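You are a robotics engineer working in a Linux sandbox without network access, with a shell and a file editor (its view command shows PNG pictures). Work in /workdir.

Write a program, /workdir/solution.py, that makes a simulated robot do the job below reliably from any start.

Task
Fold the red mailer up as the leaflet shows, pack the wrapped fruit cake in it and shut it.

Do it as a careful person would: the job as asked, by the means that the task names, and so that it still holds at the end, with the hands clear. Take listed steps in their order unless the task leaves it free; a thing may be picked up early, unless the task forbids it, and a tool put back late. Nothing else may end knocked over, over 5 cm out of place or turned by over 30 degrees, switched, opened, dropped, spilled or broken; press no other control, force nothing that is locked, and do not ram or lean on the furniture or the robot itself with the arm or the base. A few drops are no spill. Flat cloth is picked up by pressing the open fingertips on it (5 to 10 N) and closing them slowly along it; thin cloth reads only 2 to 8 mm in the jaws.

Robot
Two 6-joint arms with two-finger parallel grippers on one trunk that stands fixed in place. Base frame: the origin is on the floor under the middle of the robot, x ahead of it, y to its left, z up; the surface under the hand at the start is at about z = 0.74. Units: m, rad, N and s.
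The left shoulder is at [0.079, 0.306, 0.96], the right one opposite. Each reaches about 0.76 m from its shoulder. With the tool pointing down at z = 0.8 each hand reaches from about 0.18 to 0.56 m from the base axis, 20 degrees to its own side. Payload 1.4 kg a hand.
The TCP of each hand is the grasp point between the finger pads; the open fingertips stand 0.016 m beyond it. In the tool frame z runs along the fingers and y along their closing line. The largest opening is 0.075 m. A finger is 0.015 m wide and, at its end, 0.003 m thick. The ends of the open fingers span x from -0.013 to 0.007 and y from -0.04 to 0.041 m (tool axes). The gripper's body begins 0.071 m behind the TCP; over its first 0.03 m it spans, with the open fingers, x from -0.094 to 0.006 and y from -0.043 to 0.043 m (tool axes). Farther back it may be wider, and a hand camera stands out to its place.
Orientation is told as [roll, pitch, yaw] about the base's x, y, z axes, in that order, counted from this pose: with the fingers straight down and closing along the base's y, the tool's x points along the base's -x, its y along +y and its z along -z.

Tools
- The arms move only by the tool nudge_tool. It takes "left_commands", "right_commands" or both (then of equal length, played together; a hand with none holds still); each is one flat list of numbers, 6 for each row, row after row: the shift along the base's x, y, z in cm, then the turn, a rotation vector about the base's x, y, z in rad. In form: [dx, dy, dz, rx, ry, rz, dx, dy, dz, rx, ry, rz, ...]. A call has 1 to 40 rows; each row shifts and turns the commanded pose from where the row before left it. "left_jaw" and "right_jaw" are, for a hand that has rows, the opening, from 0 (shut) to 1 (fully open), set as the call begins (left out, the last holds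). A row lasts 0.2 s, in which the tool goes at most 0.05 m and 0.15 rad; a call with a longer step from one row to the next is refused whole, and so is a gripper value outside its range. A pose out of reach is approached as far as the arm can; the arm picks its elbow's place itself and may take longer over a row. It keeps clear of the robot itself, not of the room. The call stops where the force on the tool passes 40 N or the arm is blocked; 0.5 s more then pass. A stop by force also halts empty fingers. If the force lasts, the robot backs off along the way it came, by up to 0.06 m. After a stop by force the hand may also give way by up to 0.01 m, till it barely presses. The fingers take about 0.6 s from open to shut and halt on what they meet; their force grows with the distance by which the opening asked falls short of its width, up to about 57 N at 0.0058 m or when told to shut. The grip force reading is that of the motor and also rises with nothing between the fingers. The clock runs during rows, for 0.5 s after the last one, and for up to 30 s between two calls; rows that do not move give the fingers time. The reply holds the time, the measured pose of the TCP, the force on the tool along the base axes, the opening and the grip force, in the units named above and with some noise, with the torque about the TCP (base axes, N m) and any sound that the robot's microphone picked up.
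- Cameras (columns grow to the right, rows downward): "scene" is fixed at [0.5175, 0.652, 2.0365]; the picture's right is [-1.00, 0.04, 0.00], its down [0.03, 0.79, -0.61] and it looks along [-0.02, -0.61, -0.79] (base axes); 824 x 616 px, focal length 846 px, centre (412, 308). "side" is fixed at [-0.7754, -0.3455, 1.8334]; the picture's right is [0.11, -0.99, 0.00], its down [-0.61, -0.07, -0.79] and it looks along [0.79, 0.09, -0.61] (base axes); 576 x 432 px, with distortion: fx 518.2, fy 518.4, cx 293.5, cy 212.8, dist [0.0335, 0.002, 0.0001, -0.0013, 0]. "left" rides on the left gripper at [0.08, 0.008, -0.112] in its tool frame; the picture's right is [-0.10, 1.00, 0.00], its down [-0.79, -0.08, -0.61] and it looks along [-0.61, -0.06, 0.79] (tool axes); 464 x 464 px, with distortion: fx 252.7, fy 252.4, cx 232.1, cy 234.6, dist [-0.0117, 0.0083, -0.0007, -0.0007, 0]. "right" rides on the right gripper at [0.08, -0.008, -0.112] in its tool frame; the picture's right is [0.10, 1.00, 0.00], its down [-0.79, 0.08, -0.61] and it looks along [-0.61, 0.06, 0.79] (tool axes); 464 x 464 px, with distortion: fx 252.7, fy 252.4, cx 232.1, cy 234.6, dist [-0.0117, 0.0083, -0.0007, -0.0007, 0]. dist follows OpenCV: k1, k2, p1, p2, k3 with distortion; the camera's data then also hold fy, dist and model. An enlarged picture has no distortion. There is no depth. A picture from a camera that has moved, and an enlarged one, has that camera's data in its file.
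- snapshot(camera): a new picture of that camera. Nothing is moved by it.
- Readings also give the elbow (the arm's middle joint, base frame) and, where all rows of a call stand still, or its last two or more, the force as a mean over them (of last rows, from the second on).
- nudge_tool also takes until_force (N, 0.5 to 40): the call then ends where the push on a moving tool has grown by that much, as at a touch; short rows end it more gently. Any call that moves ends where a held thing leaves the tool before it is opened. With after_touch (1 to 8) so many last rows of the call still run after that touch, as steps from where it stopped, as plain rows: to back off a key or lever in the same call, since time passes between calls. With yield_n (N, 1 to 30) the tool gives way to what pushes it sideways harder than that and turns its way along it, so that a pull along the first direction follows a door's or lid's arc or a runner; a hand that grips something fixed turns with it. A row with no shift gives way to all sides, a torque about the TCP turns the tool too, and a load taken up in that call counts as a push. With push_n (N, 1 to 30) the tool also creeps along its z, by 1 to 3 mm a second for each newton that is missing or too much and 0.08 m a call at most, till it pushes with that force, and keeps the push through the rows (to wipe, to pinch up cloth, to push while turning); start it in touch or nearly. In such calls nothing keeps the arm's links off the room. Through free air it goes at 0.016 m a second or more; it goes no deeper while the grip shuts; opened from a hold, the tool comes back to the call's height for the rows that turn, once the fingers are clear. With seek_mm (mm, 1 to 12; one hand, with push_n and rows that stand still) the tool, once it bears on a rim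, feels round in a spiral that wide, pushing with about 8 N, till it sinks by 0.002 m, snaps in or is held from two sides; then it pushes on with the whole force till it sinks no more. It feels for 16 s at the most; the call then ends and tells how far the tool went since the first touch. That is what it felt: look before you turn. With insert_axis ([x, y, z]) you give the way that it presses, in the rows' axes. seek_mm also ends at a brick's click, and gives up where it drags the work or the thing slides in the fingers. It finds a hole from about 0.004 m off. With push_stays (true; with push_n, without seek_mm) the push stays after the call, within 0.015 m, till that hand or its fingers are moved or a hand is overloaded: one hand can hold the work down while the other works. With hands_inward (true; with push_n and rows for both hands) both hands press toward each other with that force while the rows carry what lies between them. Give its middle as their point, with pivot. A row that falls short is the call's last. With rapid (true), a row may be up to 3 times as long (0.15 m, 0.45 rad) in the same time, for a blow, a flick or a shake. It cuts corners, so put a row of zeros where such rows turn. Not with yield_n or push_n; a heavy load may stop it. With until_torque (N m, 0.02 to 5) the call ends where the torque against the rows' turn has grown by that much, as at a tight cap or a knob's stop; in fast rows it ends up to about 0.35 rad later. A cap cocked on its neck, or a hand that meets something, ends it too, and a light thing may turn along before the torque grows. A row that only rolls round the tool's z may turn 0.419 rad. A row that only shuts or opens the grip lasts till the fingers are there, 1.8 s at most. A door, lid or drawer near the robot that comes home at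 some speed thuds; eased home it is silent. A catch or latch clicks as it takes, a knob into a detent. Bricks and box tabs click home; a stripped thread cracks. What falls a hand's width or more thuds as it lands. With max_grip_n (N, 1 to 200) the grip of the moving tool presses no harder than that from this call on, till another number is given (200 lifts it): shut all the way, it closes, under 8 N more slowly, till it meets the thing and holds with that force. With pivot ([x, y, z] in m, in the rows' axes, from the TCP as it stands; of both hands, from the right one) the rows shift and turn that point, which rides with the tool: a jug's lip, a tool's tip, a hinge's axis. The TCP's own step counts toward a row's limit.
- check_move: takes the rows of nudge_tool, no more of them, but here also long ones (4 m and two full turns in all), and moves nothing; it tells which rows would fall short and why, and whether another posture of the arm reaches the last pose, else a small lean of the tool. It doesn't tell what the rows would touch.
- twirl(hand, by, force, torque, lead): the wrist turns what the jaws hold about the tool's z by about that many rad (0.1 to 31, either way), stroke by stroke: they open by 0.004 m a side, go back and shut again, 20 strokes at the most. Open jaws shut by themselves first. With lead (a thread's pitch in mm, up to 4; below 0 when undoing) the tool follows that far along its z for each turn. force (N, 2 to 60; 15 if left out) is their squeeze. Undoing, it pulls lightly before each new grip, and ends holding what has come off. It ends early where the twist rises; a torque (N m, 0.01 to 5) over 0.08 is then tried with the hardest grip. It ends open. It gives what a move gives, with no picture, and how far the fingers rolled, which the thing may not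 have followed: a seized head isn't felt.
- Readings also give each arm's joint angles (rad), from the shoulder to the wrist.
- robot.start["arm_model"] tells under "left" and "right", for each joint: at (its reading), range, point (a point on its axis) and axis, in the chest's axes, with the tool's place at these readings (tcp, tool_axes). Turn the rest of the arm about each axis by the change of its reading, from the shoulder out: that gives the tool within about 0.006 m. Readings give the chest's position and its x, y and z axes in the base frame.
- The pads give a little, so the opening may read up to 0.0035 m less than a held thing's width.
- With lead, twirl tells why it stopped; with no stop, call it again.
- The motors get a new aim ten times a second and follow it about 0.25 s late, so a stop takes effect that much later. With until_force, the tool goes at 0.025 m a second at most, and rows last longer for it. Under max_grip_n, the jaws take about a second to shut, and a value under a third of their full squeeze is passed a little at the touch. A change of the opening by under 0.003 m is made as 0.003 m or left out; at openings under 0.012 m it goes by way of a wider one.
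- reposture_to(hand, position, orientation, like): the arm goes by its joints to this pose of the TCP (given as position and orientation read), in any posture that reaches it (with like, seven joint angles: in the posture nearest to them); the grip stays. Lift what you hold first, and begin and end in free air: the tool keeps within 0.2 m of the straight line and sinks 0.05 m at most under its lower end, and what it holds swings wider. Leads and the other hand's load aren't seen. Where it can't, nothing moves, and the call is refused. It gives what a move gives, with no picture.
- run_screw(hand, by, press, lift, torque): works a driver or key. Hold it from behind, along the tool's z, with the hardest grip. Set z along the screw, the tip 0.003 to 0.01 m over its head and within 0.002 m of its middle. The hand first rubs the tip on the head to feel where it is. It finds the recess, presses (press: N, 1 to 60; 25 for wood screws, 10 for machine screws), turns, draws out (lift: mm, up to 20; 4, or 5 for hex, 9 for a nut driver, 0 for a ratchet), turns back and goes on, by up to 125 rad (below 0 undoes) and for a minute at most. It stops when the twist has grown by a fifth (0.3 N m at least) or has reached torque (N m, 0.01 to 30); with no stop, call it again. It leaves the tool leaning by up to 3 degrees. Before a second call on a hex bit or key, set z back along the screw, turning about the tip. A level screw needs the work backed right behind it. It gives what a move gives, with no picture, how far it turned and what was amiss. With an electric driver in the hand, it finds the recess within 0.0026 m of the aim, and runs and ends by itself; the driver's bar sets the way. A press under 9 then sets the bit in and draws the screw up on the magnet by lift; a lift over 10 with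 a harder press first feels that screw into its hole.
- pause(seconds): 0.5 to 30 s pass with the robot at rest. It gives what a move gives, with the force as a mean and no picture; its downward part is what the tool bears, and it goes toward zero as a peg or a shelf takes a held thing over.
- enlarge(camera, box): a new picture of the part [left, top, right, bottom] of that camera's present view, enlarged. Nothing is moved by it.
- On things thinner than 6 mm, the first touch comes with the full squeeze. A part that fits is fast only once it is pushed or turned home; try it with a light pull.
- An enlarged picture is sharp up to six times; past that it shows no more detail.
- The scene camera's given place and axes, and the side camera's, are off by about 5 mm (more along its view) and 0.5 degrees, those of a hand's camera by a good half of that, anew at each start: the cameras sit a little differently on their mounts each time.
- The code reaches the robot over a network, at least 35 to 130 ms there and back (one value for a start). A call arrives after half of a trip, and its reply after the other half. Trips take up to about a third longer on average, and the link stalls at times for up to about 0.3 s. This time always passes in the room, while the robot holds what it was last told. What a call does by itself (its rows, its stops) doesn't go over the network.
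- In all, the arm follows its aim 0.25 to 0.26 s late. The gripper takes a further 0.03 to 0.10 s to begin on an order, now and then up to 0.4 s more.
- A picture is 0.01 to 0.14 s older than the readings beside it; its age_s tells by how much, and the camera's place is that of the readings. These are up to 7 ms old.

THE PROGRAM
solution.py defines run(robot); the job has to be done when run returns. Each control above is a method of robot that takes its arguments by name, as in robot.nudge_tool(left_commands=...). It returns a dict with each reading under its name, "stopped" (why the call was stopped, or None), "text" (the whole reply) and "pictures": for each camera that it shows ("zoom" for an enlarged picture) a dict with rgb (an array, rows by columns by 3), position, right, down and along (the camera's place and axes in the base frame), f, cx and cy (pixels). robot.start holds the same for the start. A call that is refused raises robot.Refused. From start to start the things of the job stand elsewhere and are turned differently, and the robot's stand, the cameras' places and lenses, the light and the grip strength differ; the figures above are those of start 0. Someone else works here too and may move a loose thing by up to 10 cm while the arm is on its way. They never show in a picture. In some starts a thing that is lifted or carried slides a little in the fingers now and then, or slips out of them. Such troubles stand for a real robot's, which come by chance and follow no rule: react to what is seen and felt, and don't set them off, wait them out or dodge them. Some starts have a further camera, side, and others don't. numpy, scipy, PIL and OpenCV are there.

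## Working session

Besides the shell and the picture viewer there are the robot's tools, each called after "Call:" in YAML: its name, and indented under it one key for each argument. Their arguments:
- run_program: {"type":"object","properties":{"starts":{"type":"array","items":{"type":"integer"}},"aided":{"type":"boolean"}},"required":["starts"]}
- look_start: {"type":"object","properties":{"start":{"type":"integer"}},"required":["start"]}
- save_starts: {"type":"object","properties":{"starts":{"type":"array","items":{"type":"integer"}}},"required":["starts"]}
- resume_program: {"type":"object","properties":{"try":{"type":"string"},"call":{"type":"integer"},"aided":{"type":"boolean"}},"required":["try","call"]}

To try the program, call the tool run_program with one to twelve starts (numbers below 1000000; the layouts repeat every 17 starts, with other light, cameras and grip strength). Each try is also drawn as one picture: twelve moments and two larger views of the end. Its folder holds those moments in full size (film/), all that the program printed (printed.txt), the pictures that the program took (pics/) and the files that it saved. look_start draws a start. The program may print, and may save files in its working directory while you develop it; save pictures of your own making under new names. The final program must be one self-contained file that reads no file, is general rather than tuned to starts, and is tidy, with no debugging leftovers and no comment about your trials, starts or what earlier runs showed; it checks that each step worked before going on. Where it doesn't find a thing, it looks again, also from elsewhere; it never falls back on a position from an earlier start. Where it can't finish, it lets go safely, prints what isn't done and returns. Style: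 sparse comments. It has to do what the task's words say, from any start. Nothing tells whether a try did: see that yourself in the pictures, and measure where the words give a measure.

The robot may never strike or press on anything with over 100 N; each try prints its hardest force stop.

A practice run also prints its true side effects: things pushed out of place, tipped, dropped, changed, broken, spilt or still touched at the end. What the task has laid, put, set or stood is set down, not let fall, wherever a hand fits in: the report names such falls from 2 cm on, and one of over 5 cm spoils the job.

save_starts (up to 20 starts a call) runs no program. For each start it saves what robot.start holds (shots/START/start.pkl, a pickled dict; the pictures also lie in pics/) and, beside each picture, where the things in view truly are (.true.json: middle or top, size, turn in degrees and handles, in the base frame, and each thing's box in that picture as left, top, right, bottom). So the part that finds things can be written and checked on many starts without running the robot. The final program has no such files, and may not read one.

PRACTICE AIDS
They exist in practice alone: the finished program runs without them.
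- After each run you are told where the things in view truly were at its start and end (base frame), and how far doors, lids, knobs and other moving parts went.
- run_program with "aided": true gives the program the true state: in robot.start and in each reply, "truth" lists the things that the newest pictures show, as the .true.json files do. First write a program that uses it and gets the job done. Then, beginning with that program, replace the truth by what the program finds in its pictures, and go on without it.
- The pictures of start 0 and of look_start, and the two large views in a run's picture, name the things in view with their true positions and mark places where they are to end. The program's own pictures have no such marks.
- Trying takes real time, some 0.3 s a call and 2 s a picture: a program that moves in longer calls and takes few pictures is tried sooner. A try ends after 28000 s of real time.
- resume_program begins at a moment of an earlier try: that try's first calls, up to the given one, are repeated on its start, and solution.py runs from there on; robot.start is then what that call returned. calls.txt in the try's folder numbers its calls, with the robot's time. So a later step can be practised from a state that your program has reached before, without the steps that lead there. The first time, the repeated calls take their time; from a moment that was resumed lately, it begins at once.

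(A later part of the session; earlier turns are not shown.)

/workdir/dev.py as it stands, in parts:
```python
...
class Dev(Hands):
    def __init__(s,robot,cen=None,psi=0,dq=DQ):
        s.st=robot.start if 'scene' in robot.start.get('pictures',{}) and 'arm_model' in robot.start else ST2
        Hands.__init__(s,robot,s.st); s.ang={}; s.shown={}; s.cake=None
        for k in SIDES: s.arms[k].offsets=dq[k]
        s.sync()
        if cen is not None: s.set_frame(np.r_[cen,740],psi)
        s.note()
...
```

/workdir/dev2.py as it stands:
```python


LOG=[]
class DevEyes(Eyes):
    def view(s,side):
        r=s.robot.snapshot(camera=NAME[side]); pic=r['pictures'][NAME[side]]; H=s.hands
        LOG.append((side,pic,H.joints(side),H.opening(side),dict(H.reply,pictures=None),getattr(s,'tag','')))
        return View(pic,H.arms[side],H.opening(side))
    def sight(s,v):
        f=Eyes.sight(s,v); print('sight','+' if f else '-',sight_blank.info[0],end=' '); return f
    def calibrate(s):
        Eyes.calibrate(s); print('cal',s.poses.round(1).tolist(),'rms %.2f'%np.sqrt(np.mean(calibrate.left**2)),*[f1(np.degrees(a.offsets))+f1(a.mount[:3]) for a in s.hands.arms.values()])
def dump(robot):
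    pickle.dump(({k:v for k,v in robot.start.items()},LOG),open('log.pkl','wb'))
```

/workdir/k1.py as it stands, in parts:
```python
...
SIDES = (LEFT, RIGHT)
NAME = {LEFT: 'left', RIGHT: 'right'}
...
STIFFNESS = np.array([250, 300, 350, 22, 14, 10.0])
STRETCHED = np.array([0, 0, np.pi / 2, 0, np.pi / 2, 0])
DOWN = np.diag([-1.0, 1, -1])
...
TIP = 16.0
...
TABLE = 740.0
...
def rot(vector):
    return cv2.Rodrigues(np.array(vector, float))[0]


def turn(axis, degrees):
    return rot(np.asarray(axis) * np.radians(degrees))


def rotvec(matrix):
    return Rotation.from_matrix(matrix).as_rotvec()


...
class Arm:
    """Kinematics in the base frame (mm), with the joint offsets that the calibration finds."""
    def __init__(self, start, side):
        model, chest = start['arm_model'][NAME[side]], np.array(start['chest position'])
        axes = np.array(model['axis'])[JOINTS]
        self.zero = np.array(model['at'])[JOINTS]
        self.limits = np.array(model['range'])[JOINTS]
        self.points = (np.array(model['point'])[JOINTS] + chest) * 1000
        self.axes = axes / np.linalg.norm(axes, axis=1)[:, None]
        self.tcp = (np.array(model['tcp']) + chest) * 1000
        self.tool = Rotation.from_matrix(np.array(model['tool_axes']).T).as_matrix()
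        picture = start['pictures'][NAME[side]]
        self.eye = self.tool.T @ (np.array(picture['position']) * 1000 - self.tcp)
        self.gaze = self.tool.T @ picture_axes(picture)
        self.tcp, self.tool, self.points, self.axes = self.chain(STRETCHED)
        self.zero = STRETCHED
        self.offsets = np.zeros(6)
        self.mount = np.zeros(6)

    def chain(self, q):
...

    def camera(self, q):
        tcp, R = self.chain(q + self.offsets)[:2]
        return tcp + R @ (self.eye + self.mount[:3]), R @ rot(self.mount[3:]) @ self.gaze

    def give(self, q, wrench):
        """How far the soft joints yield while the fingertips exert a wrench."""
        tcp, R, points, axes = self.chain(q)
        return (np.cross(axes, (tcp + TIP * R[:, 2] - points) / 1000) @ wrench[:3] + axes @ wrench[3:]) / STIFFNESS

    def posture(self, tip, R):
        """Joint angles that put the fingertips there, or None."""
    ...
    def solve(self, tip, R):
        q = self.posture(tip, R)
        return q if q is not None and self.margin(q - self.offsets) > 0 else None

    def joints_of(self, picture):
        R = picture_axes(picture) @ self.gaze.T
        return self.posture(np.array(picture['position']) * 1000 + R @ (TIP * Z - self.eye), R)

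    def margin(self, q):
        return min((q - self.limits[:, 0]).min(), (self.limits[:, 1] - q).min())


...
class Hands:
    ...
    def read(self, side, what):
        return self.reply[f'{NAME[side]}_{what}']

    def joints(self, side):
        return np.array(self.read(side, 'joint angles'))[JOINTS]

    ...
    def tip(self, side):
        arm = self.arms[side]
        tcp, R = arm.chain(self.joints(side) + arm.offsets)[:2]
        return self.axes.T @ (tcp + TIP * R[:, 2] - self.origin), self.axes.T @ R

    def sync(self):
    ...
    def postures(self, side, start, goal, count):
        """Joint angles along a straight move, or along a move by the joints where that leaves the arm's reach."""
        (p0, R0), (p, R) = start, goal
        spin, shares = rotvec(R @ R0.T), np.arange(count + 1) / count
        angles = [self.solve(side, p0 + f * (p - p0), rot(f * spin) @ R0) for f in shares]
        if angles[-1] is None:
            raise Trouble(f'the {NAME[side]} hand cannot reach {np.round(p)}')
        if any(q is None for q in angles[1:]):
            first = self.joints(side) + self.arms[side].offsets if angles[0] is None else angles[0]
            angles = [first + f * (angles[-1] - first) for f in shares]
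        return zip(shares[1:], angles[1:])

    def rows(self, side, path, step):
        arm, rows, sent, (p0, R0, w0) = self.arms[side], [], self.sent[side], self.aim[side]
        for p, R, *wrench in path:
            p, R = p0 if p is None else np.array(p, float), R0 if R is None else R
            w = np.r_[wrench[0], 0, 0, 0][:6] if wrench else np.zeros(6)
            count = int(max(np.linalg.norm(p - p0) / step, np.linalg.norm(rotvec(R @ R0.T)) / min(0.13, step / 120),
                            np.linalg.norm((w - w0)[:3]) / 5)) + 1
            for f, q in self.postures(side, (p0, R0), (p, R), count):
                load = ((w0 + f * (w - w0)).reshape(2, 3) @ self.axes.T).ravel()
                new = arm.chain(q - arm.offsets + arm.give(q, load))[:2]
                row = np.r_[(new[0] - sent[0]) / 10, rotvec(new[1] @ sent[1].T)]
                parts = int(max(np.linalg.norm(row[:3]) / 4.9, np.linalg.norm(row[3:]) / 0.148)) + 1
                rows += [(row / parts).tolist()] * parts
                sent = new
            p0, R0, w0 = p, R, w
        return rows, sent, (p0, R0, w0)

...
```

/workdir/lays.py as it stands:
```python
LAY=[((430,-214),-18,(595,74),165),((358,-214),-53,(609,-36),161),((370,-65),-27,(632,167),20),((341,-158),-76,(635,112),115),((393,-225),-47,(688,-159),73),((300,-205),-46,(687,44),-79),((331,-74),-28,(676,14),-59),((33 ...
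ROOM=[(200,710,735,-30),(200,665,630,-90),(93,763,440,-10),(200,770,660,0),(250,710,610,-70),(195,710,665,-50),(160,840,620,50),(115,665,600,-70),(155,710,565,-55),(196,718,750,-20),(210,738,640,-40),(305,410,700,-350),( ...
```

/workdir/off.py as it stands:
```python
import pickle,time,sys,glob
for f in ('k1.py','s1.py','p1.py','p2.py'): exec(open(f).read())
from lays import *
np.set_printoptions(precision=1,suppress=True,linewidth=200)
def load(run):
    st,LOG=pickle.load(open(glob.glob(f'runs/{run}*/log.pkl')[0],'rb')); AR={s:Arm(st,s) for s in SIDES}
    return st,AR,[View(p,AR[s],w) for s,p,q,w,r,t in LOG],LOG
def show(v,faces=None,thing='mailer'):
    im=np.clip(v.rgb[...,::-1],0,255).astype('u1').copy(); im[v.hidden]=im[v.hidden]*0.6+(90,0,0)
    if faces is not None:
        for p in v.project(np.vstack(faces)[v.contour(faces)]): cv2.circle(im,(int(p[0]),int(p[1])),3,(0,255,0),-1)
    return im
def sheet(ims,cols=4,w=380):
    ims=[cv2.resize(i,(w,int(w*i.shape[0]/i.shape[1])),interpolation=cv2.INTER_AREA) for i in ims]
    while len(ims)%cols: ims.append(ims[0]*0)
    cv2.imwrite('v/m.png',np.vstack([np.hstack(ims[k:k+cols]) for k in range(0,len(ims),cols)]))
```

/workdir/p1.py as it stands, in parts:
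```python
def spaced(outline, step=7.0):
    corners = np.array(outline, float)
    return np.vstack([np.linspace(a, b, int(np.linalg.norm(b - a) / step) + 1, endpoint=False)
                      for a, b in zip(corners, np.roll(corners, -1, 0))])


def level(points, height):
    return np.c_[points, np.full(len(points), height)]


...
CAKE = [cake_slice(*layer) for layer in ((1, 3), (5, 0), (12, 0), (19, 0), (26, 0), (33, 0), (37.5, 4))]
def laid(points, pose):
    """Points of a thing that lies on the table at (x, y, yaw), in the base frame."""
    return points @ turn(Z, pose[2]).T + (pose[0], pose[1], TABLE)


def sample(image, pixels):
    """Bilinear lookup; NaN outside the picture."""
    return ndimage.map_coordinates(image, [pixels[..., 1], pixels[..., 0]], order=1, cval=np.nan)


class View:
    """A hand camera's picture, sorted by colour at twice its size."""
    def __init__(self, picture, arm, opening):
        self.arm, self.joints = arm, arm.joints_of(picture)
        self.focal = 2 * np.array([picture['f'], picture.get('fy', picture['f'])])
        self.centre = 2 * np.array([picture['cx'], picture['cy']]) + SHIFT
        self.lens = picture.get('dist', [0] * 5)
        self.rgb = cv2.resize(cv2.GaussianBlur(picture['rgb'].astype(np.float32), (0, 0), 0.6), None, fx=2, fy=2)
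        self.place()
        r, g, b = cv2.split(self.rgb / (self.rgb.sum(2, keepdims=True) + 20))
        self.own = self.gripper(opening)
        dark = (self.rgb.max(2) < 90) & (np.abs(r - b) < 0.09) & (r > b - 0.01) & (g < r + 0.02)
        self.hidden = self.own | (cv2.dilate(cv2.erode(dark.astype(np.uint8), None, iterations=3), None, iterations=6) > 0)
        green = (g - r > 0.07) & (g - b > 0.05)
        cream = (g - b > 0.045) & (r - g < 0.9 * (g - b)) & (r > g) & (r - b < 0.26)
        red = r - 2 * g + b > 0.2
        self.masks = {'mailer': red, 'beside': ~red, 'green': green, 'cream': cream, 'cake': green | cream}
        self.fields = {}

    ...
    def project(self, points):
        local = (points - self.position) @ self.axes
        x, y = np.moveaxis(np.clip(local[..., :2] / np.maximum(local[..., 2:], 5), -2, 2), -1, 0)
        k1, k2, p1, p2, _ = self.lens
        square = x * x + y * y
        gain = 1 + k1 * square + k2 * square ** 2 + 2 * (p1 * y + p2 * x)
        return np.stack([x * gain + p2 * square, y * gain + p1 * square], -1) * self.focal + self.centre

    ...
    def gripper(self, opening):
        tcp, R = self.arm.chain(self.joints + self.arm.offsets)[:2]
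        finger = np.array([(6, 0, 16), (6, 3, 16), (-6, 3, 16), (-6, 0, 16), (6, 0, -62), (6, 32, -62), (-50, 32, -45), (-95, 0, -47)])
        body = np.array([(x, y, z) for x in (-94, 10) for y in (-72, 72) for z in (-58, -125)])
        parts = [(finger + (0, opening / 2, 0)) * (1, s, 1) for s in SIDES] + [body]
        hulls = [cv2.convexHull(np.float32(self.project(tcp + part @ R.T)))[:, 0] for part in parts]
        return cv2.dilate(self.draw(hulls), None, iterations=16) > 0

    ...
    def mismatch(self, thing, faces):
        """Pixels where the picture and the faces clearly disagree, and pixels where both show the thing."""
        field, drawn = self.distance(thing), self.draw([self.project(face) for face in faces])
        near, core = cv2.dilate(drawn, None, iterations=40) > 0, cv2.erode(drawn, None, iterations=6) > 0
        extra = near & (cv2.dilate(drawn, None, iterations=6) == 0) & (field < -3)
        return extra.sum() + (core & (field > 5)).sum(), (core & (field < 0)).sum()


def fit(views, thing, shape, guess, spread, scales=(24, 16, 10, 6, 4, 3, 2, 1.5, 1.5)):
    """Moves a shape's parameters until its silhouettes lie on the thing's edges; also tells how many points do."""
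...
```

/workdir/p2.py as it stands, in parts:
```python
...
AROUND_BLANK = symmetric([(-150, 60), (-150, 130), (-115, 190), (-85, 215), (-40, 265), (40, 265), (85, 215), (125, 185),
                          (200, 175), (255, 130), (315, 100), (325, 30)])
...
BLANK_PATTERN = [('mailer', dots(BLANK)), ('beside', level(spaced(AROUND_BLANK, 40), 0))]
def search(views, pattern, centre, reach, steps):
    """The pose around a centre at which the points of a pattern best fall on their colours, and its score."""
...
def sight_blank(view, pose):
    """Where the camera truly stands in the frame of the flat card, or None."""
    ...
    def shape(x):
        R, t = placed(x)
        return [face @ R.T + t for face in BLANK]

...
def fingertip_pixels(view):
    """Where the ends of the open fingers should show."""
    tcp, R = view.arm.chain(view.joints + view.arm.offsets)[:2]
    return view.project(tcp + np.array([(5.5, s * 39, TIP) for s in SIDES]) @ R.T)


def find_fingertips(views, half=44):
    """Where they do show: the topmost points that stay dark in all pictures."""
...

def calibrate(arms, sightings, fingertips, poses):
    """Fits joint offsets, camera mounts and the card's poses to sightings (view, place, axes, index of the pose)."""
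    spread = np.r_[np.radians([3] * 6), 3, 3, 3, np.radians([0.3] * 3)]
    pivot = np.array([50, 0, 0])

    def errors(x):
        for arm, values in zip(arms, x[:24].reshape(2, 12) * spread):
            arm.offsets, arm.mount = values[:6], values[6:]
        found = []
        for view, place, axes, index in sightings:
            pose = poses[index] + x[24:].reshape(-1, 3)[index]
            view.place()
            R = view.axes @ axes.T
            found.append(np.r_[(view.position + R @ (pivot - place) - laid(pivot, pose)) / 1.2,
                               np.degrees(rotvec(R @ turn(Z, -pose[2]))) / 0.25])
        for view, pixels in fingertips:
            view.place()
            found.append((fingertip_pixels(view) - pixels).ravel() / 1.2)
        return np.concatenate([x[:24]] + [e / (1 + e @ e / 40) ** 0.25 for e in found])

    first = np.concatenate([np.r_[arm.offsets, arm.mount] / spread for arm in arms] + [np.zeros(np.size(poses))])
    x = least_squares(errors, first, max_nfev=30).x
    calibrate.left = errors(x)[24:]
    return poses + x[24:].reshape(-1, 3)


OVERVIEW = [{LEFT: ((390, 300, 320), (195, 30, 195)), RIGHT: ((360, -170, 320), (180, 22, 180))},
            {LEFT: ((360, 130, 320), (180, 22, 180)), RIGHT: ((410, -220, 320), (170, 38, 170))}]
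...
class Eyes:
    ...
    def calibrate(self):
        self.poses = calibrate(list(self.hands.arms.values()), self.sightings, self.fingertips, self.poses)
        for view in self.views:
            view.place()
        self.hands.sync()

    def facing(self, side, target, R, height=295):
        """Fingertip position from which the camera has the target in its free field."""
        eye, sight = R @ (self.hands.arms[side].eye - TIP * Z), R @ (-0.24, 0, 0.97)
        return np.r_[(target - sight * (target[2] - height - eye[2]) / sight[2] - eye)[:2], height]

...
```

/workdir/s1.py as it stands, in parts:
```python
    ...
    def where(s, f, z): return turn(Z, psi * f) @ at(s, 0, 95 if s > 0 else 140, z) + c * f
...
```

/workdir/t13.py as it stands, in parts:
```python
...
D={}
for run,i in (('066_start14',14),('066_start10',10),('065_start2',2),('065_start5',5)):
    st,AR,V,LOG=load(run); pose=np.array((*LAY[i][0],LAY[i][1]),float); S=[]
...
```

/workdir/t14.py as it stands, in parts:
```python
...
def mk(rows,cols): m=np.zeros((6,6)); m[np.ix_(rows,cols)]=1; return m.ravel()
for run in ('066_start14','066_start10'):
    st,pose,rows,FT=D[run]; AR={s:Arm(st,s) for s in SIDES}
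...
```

```bash
cd /workdir && python3 - <<'EOF'
s=open('k1.py').read()
s=s.replace('''        self.offsets = np.zeros(6)
        self.mount = np.zeros(6)
''','''        self.correct(np.zeros(len(ARM_ERRORS)))

    def correct(self, errors):
        self.errors = errors
        self.offsets, self.shift, tilt, self.mount, twist, (self.depth,) = np.split(errors * ARM_ERRORS, [6, 9, 12, 15, 18])
        self.tilt, self.twist = rot(tilt), rot(twist)
''')
s=s.replace('''    def camera(self, q):
        tcp, R = self.chain(q + self.offsets)[:2]
        return tcp + R @ (self.eye + self.mount[:3]), R @ rot(self.mount[3:]) @ self.gaze
''','''    def pose(self, readings):
        """Where the fingertips truly are, and the tool's axes."""
        tcp, R = self.chain(readings + self.offsets)[:2]
        return self.points[0] + self.shift + self.tilt @ (tcp + TIP * R[:, 2] - self.points[0]), self.tilt @ R

    def camera(self, readings):
        tip, R = self.pose(readings)
        return tip + R @ (self.eye + self.mount), R @ self.twist @ self.gaze
''')
s=s.replace("- self.tcp)\n        self.gaze","- self.tcp) - TIP * Z\n        self.gaze")
s=s.replace('''        q = self.posture(tip, R)
        return q if q is not None and self.margin(q - self.offsets) > 0 else None
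''','''        """The readings at which the fingertips are truly there, or None."""
        q = self.posture(self.points[0] + (tip - self.shift - self.points[0]) @ self.tilt, self.tilt.T @ R)
        return q - self.offsets if q is not None and self.margin(q - self.offsets) > 0 else None
''')
s=s.replace("* 1000 + R @ (TIP * Z - self.eye), R)","* 1000 - R @ self.eye, R)")
s=s.replace('''        arm = self.arms[side]
        tcp, R = arm.chain(self.joints(side) + arm.offsets)[:2]
        return self.axes.T @ (tcp + TIP * R[:, 2] - self.origin), self.axes.T @ R
''','''        tip, R = self.arms[side].pose(self.joints(side))
        return self.axes.T @ (tip - self.origin), self.axes.T @ R
''')
s=s.replace("first = self.joints(side) + self.arms[side].offsets if","first = self.joints(side) if")
s=s.replace("arm.chain(q - arm.offsets + arm.give(q, load))","arm.chain(q + arm.give(q, load))")
s=s.replace("STRETCHED = ","ARM_ERRORS = np.r_[np.radians([3] * 6), 2, 2, 2, np.radians([0.4] * 3), 3, 3, 3, np.radians([0.3] * 3), 0.007]\nSTRETCHED = ",1)
open('k1.py','w').write(s)
s=open('p1.py').read()
s=s.replace('''        tcp, R = self.arm.chain(self.joints + self.arm.offsets)[:2]
        finger = np.array([(6, 0, 16), (6, 3, 16), (-6, 3, 16), (-6, 0, 16), (6, 0, -62), (6, 32, -62), (-50, 32, -45), (-95, 0, -47)])
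        body = np.array([(x, y, z) for x in (-94, 10) for y in (-72, 72) for z in (-58, -125)])
''','''        tip, R = self.arm.pose(self.joints)
        finger = np.array([(6, 0, 0), (6, 3, 0), (-6, 3, 0), (-6, 0, 0), (6, 0, -78), (6, 32, -78), (-50, 32, -61), (-95, 0, -63)])
        body = np.array([(x, y, z) for x in (-94, 10) for y in (-72, 72) for z in (-74, -141)])
''').replace("self.project(tcp + part","self.project(tip + part")
open('p1.py','w').write(s)
s=open('p2.py').read()
s=s.replace('''    tcp, R = view.arm.chain(view.joints + view.arm.offsets)[:2]
    return view.project(tcp + np.array([(5.5, s * 39, TIP) for s in SIDES]) @ R.T)''','''    tip, R = view.arm.pose(view.joints)
    return view.project(tip + np.array([(5.5, s * 39, 0) for s in SIDES]) @ R.T)''')
s=s.replace("(self.hands.arms[side].eye - TIP * Z)","self.hands.arms[side].eye")
a=s.index("def calibrate("); b=s.index("OVERVIEW =")
s=s[:a]+'''def calibrate(arms, sightings, fingertips, poses):
    """Fits the arms' errors and the card's poses to the sightings and to the fingertips' pixels."""
    count = 2 * len(ARM_ERRORS)

    def errors(x):
        for arm, values in zip(arms, x[:count].reshape(2, -1)):
            arm.correct(values)
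        found = []
        for view, place, axes, index in sightings:
            pose, ray = x[count:].reshape(-1, 3)[index], axes @ (0, -0.39, 0.92)
            sight = -ray * place[2] / ray[2]
            view.place()
            R = view.axes @ axes.T
            found.append(np.r_[(view.position + R @ sight * (1 + view.arm.depth) - laid(place + sight, pose)) / 1.1,
                               np.degrees(rotvec(R @ turn(Z, -pose[2]))) / 0.25])
        for view, pixels in fingertips:
            view.place()
            found.append((fingertip_pixels(view) - pixels).ravel() / 1.2)
        return np.concatenate([x[:count]] + [e / (1 + e @ e / 40) ** 0.25 for e in found])

    x = least_squares(errors, np.concatenate([arm.errors for arm in arms] + list(poses)), ftol=1e-3, max_nfev=20).x
    calibrate.left = errors(x)[count:]
    return x[count:].reshape(-1, 3)


'''+s[b:]
open('p2.py','w').write(s)
s=open('dev.py').read()
s=s.replace("for k in SIDES: s.arms[k].offsets=dq[k]","for k in SIDES: s.arms[k].correct(np.r_[dq[k],np.zeros(13)]/ARM_ERRORS)"); open('dev.py','w').write(s)
s=open('dev2.py').read().replace("a.mount[:3]","a.mount"); open('dev2.py','w').write(s)
EOF
cat >> off.py <<'EOF'
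def surveyed(run,n=12):
    st,LOG=pickle.load(open(glob.glob(f'runs/{run}*/log.pkl')[0],'rb')); AR={s:Arm(st,s) for s in SIDES}; i=int(run.split('start')[1])%17
    V=[View(st['pictures'][NAME[s]],AR[s],75) for s in SIDES]+[View(p,AR[s],w) for s,p,q,w,r,t in LOG[:n]]; pose=np.array((*LAY[i][0],LAY[i][1]),float); S=[]
    for v in V:
        f=sight_blank(v,pose) or sight_blank(v,search([v],BLANK_PATTERN,pose,(90,90,8),(15,15,4))[0])
        if f: S.append((v,*f,0))
    FT=[([v for v in V if v.arm is a][0],find_fingertips([v for v in V if v.arm is a])) for a in AR.values()]
    p=calibrate(list(AR.values()),S,FT,pose[None])[0]
    for v in V: v.place()
    return i,AR,V,p
EOF
cat > p3.py <<'EOF'


def cake_dots(xs):
    return np.array([(x, y, z) for x in xs for y in (-15, 15) for z in (12, 28)], float)


CAKE_PATTERN = [('cream', cake_dots((-62, -45))), ('green', cake_dots((-14, 14))), ('cream', cake_dots((45, 62)))]
CELL = 5.0
MAP = np.dstack(np.meshgrid(np.arange(0, 1000, CELL), np.arange(-700, 700, CELL), TABLE, indexing='ij')).reshape(200, 280, 3)


def table_map(views, pose):
    """For each cell of MAP, how many pictures show the table there and how many show something else."""
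    yes, no = np.zeros((2, *MAP.shape[:2]))
    tints = []
    for view in views:
        pixels = view.project(MAP)
        colours = np.dstack([sample(channel, pixels) for channel in cv2.split(view.rgb)])
        colours[~(sample(view.own.astype(np.float32), pixels) < 0.5)] = np.nan
        tints.append(colours / (colours.sum(2, keepdims=True) + 1))
    return tints
EOF
cat > t16.py <<'EOF'
exec(open('off.py').read()); exec(open('p3.py').read()); ims=[]
for run in ('065_start2','065_start5','066_start10','066_start14'):
    t=time.time(); i,AR,V,p=surveyed(run); print(run,p,round(time.time()-t),calibrate.left[-8:]); t=time.time()
    c,sc=search(V,CAKE_PATTERN,(550,50,0),(300,450,90),(15,15,15)); t=time.time()-t
    x,g,n=fit(V,'cake',lambda x:[laid(f,x) for f in CAKE],c,[15,15,10]); print('cake',c,sc,x,g,n,LAY[i][2:],round(t,1))
    for v in V:
        if v.mismatch('cake',[laid(f,x) for f in CAKE])[1]>2500 and len(ims)<6*(1+['2','5','0','4'].index(run[-1])):
            u=v.project(laid(19*Z,x)).astype(int); im=np.pad(show(v,[laid(f,x) for f in CAKE]),((130,130),(130,130),(0,0))); m=np.pad(v.masks['cake'],130); im[m&(cv2.erode(m.astype('u1'),None)==0)]=(255,0,255)
            u=np.clip(u,0,927); ims.append(im[u[1]:u[1]+260,u[0]:u[0]+260])
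sheet(ims,6,260)
EOF
python3 t16.py
```

```text
065_start2 [366.7 -72.9 -28.8] 3 [-0.2 -0.  -0.1  0.3 -0.5  0.4  0.6 -0.1]
cake [655. 155.  45.] 0.875 [633.1 149.9  18.9] 925 1446 ((632, 167), 20) 1.0
065_start5 [ 310.6 -190.3  -44.1] 4 [-0.8  0.3  0.8 -0.2  0.1 -0.1  0.2 -0.1]
cake [685.  80. -60.] 4.875 [688.5  75.3 -77.4] 1011 1117 ((687, 44), -79) 1.0
066_start10 [ 366.2 -132.9  -17.7] 3 [-0.8  0.3  1.1  0.3 -0.6 -0.1  0.5  0.2]
cake [685. 110.   0.] 1.0 [669.9 114.7   2.9] 780 1229 ((666, 137), 6) 1.0
066_start14 [373.1 -11.4 -22.1] 3 [-0.8  0.3  0.4  0.4 -0.8 -0.   0.5  0.4]
cake [745. 200. -15.] 4.125 [729.7 205.2 -21.4] 1165 1335 ((745, 204), -23) 0.9
```

View /workdir/v/m.png

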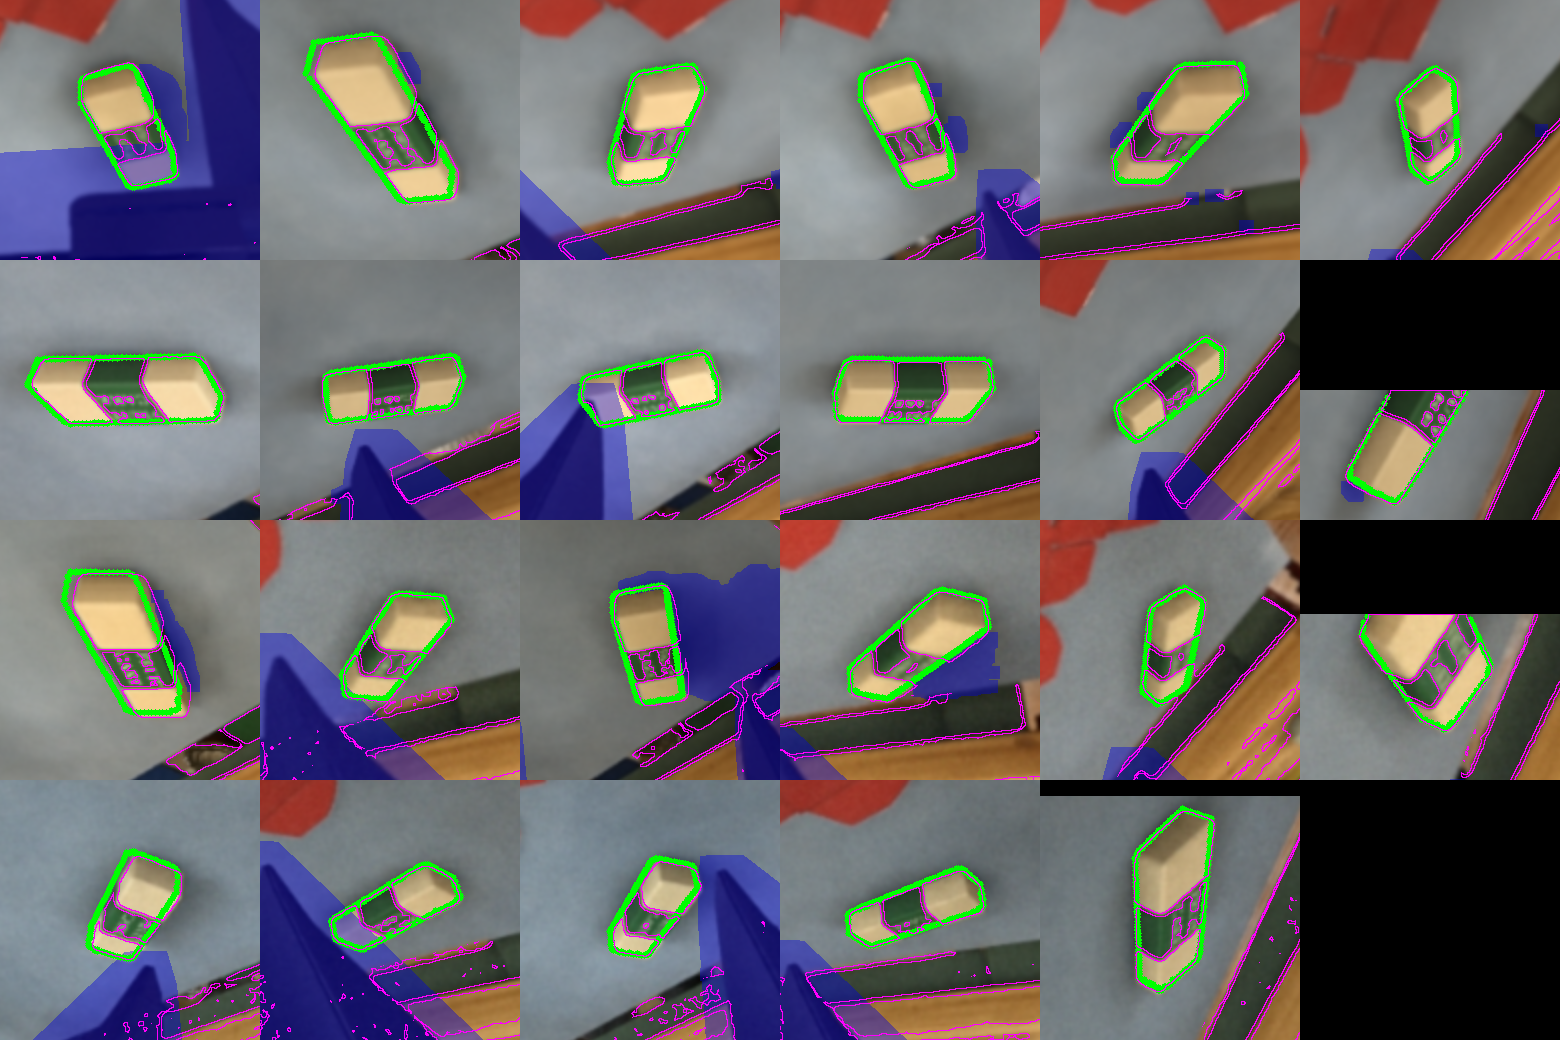

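```bash
cd /workdir && python3 - <<'EOF'
s=open('p1.py').read()
s=s.replace('''        green = (g - r > 0.07) & (g - b > 0.05)
        cream = (g - b > 0.045) & (r - g < 0.9 * (g - b)) & (r > g) & (r - b < 0.26)
        red = r - 2 * g + b > 0.2
        self.masks = {'mailer': red, 'beside': ~red, 'green': green, 'cream': cream, 'cake': green | cream}
''','''        red, cake = r - 2 * g + b > 0.2, (g - b > 0.042) & (r - g < 1.1 * (g - b)) & (r - b < 0.26)
        self.masks = {'mailer': red, 'beside': ~red, 'cake': cake, 'green': cake & (g > r), 'cream': cake & (g < r)}
''')
open('p1.py','w').write(s)
EOF
cat > p3.py <<'EOF'


def cake_dots(xs):
    return np.array([(x, y, z) for x in xs for y in (-15, 15) for z in (12, 28)], float)


CAKE_PATTERN = [('cream', cake_dots((-62, -45))), ('green', cake_dots((-14, 14))), ('cream', cake_dots((45, 62)))]
CELL = 5.0
MAP = np.stack(np.meshgrid(np.arange(0, 1000, CELL), np.arange(-700, 700, CELL), TABLE, indexing='ij'), -1)[:, :, 0]


def table_map(views, pose):
    """For each cell of MAP, how many pictures show the table there and how many show something else."""
    yes, no = np.zeros((2, *MAP.shape[:2]))
    ring = laid(level(spaced(AROUND_BLANK), 0), pose)
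    for view in views:
        r, g, b = cv2.split(view.rgb / (view.rgb.sum(2, keepdims=True) + 20))
        warmth = np.where(view.hidden | view.masks['mailer'], np.nan, r - b)
        usual = sample(warmth, view.project(ring))
        if np.isfinite(usual).sum() < 25:
            continue
        pixels = view.project(MAP)
        found = sample(warmth, pixels) - np.nanpercentile(usual, 40)
        yes += np.abs(found) < 0.045
        no += np.abs(found) > 0.045
    return yes, no
EOF
cat > t16.py <<'EOF'
exec(open('off.py').read()); exec(open('p3.py').read()); ims=[]
for run in ('065_start2','065_start5','066_start10','066_start14'):
    i,AR,V,p=surveyed(run)
    c,sc=search(V,CAKE_PATTERN,(550,50,0),(300,450,90),(15,15,15))
    x,g,n=fit(V,'cake',lambda x:[laid(f,x) for f in CAKE],c,[15,15,10]); print('cake',c,sc,x,g,n,LAY[i][2:])
    yes,no=table_map(V,p); ims.append(np.clip(np.dstack([(yes>0)*120,yes*30,no*30]),0,255).astype('u1')[::-1,::-1])
sheet(ims,2,760)
EOF
python3 t16.py
```

```text
cake [655. 155.  15.] 5.25 [632.9 149.3  18.3] 937 1507 ((632, 167), 20)
cake [685.  80. -75.] 5.5 [688.5  75.2 -77.4] 983 1114 ((687, 44), -79)
cake [685. 110.  15.] 4.0 [669.5 114.5   2.9] 752 1239 ((666, 137), 6)
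cake [745. 200. -15.] 5.875 [729.9 205.5 -21.3] 1096 1319 ((745, 204), -23)
```

View /workdir/v/m.png

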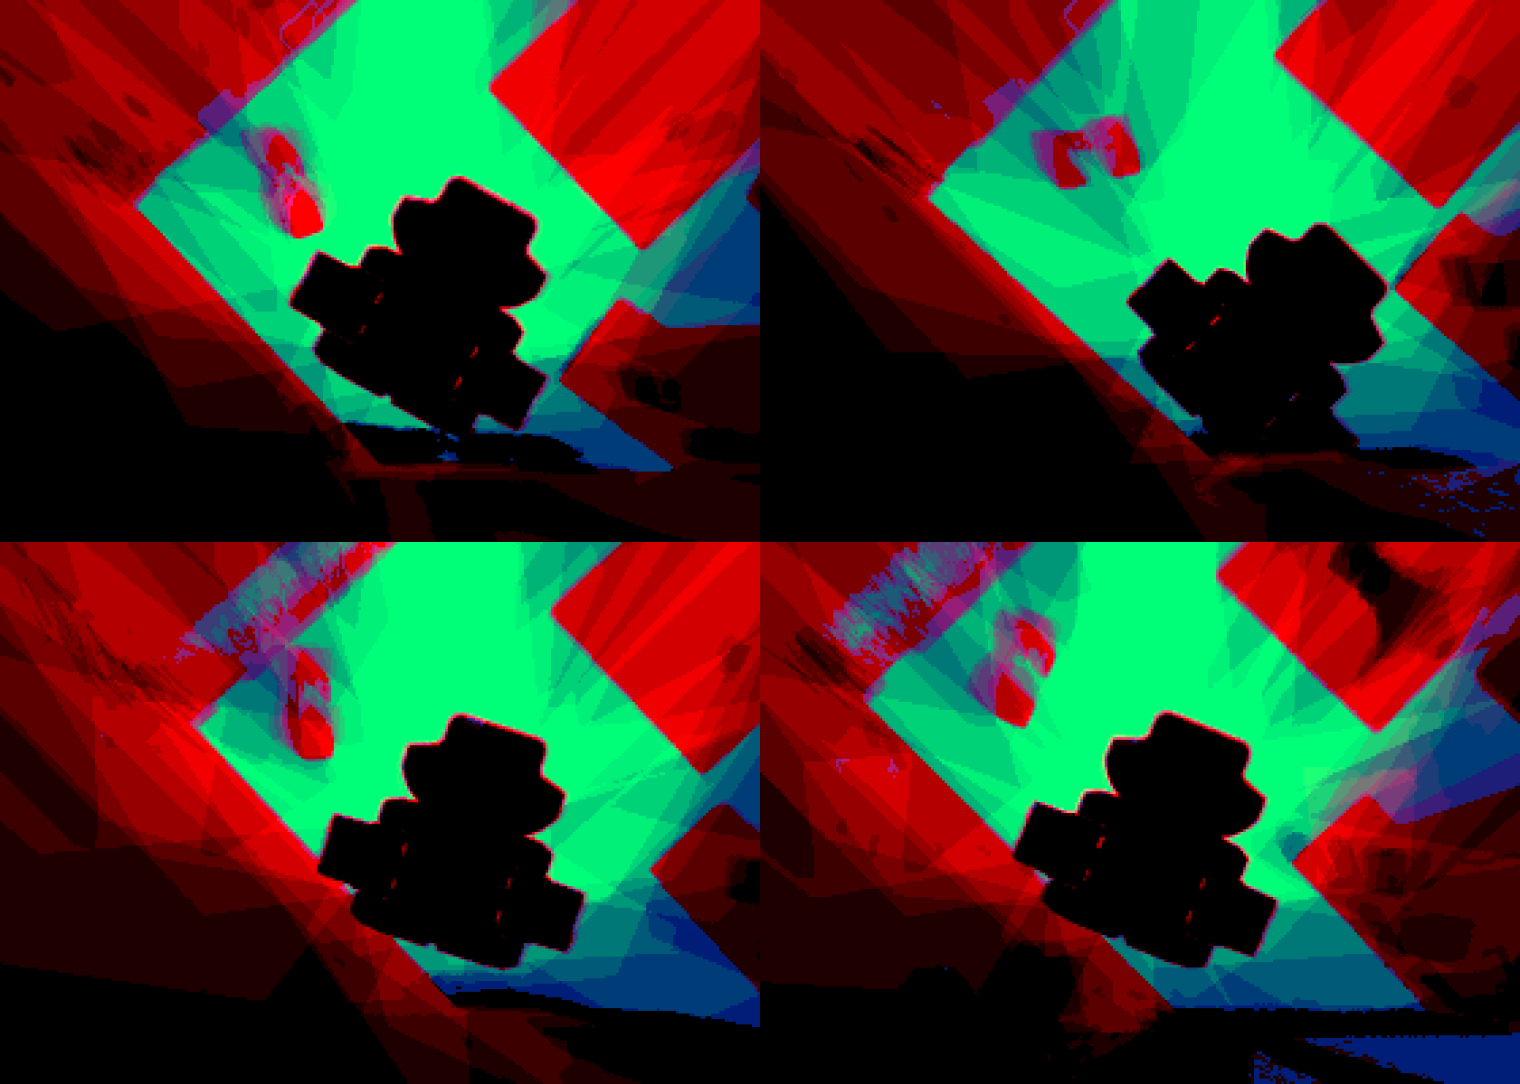

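```bash
cd /workdir && grep -h -B1 -A1 "dragged" runs/0{28,29,34,35}_start2/printed.txt 2>/dev/null | cut -c1-220 | head -24
```

```text
pressed l[43 70 2] e[0 0 0] F[-1 1 7] w0.0/43 r[-44 -102 2] e[-1 -2 0] F[1 -1 9] w0.0/43
dragged l[20 85 3] e[20 -10 1] F[5 -1 8] w0.0/43 r[-12 -100 1] e[-12 -5 -1] F[-2 -1 3] w0.0/43 box[1 -9 1] -17/0
up l[0 95 60] e[0 0 0] F[1 0 -1] w0.0/42 r[-1 -95 58] e[-1 0 -2] F[1 -1 -1] w0.0/43 box[-2 -8 2] -16/0
pressed l[25 85 2] e[1 1 0] F[1 0 8] w0.0/43 r[-29 -101 1] e[-1 -2 -1] F[0 -2 7] w0.0/43 box[-2 -8 1] -16/0
dragged l[17 88 2] e[17 -7 0] F[4 -1 8] w0.0/43 r[-12 -99 1] e[-12 -4 -1] F[-3 -1 3] w0.0/43 box[0 -7 1] -13/0
up l[-1 95 60] e[-1 0 0] F[2 -1 0] w0.0/43 r[-1 -94 58] e[-1 1 -2] F[0 -1 0] w0.0/43 box[-2 -6 2] -12/0
--
pressed l[30 127 1] e[-2 1 -1] F[-1 2 10] w0.0/43 r[-47 -145 1] e[-1 -2 -1] F[-1 -1 9] w0.0/43 box[-7 -8 1] -16/0
dragged l[6 137 1] e[6 -3 -1] F[6 -1 11] w0.0/43 r[0 -143 1] e[0 -3 -1] F[-2 0 4] w0.0/43 box[-1 -3 1] -6/0
up l[0 142 59] e[0 2 -1] F[1 0 -1] w0.0/43 r[-2 -142 58] e[-2 -2 -2] F[0 0 -1] w0.0/43 box[-2 -3 2] -6/0
--
(array([613., 366., 759.]), 0.0, 0)
dragged l[-92 222 0] e[4 0 -2] F[4 -2 9] w0.0/43 r[9 10 1] e[-2 -2 -1] F[-1 -3 5] w0.0/43 box[-42 121 1] 20/0
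up l[-96 220 61] e[0 -1 1] F[2 0 -1] w0.0/43 r[10 11 58] e[-1 -1 -2] F[-1 -2 -1] w0.0/42 box[-42 121 2] 20/0
dragged l[-13 112 1] e[3 0 -1] F[3 -2 8] w0.0/43 r[9 -122 0] e[-2 -2 -2] F[-2 -3 5] w0.0/43 box[-2 14 1] 5/0
up l[-18 112 60] e[-2 -1 0] F[-1 0 -1] w0.0/43 r[11 -121 59] e[-1 -1 -1] F[0 0 -1] w0.0/43 box[-3 14 1] 5/0
```

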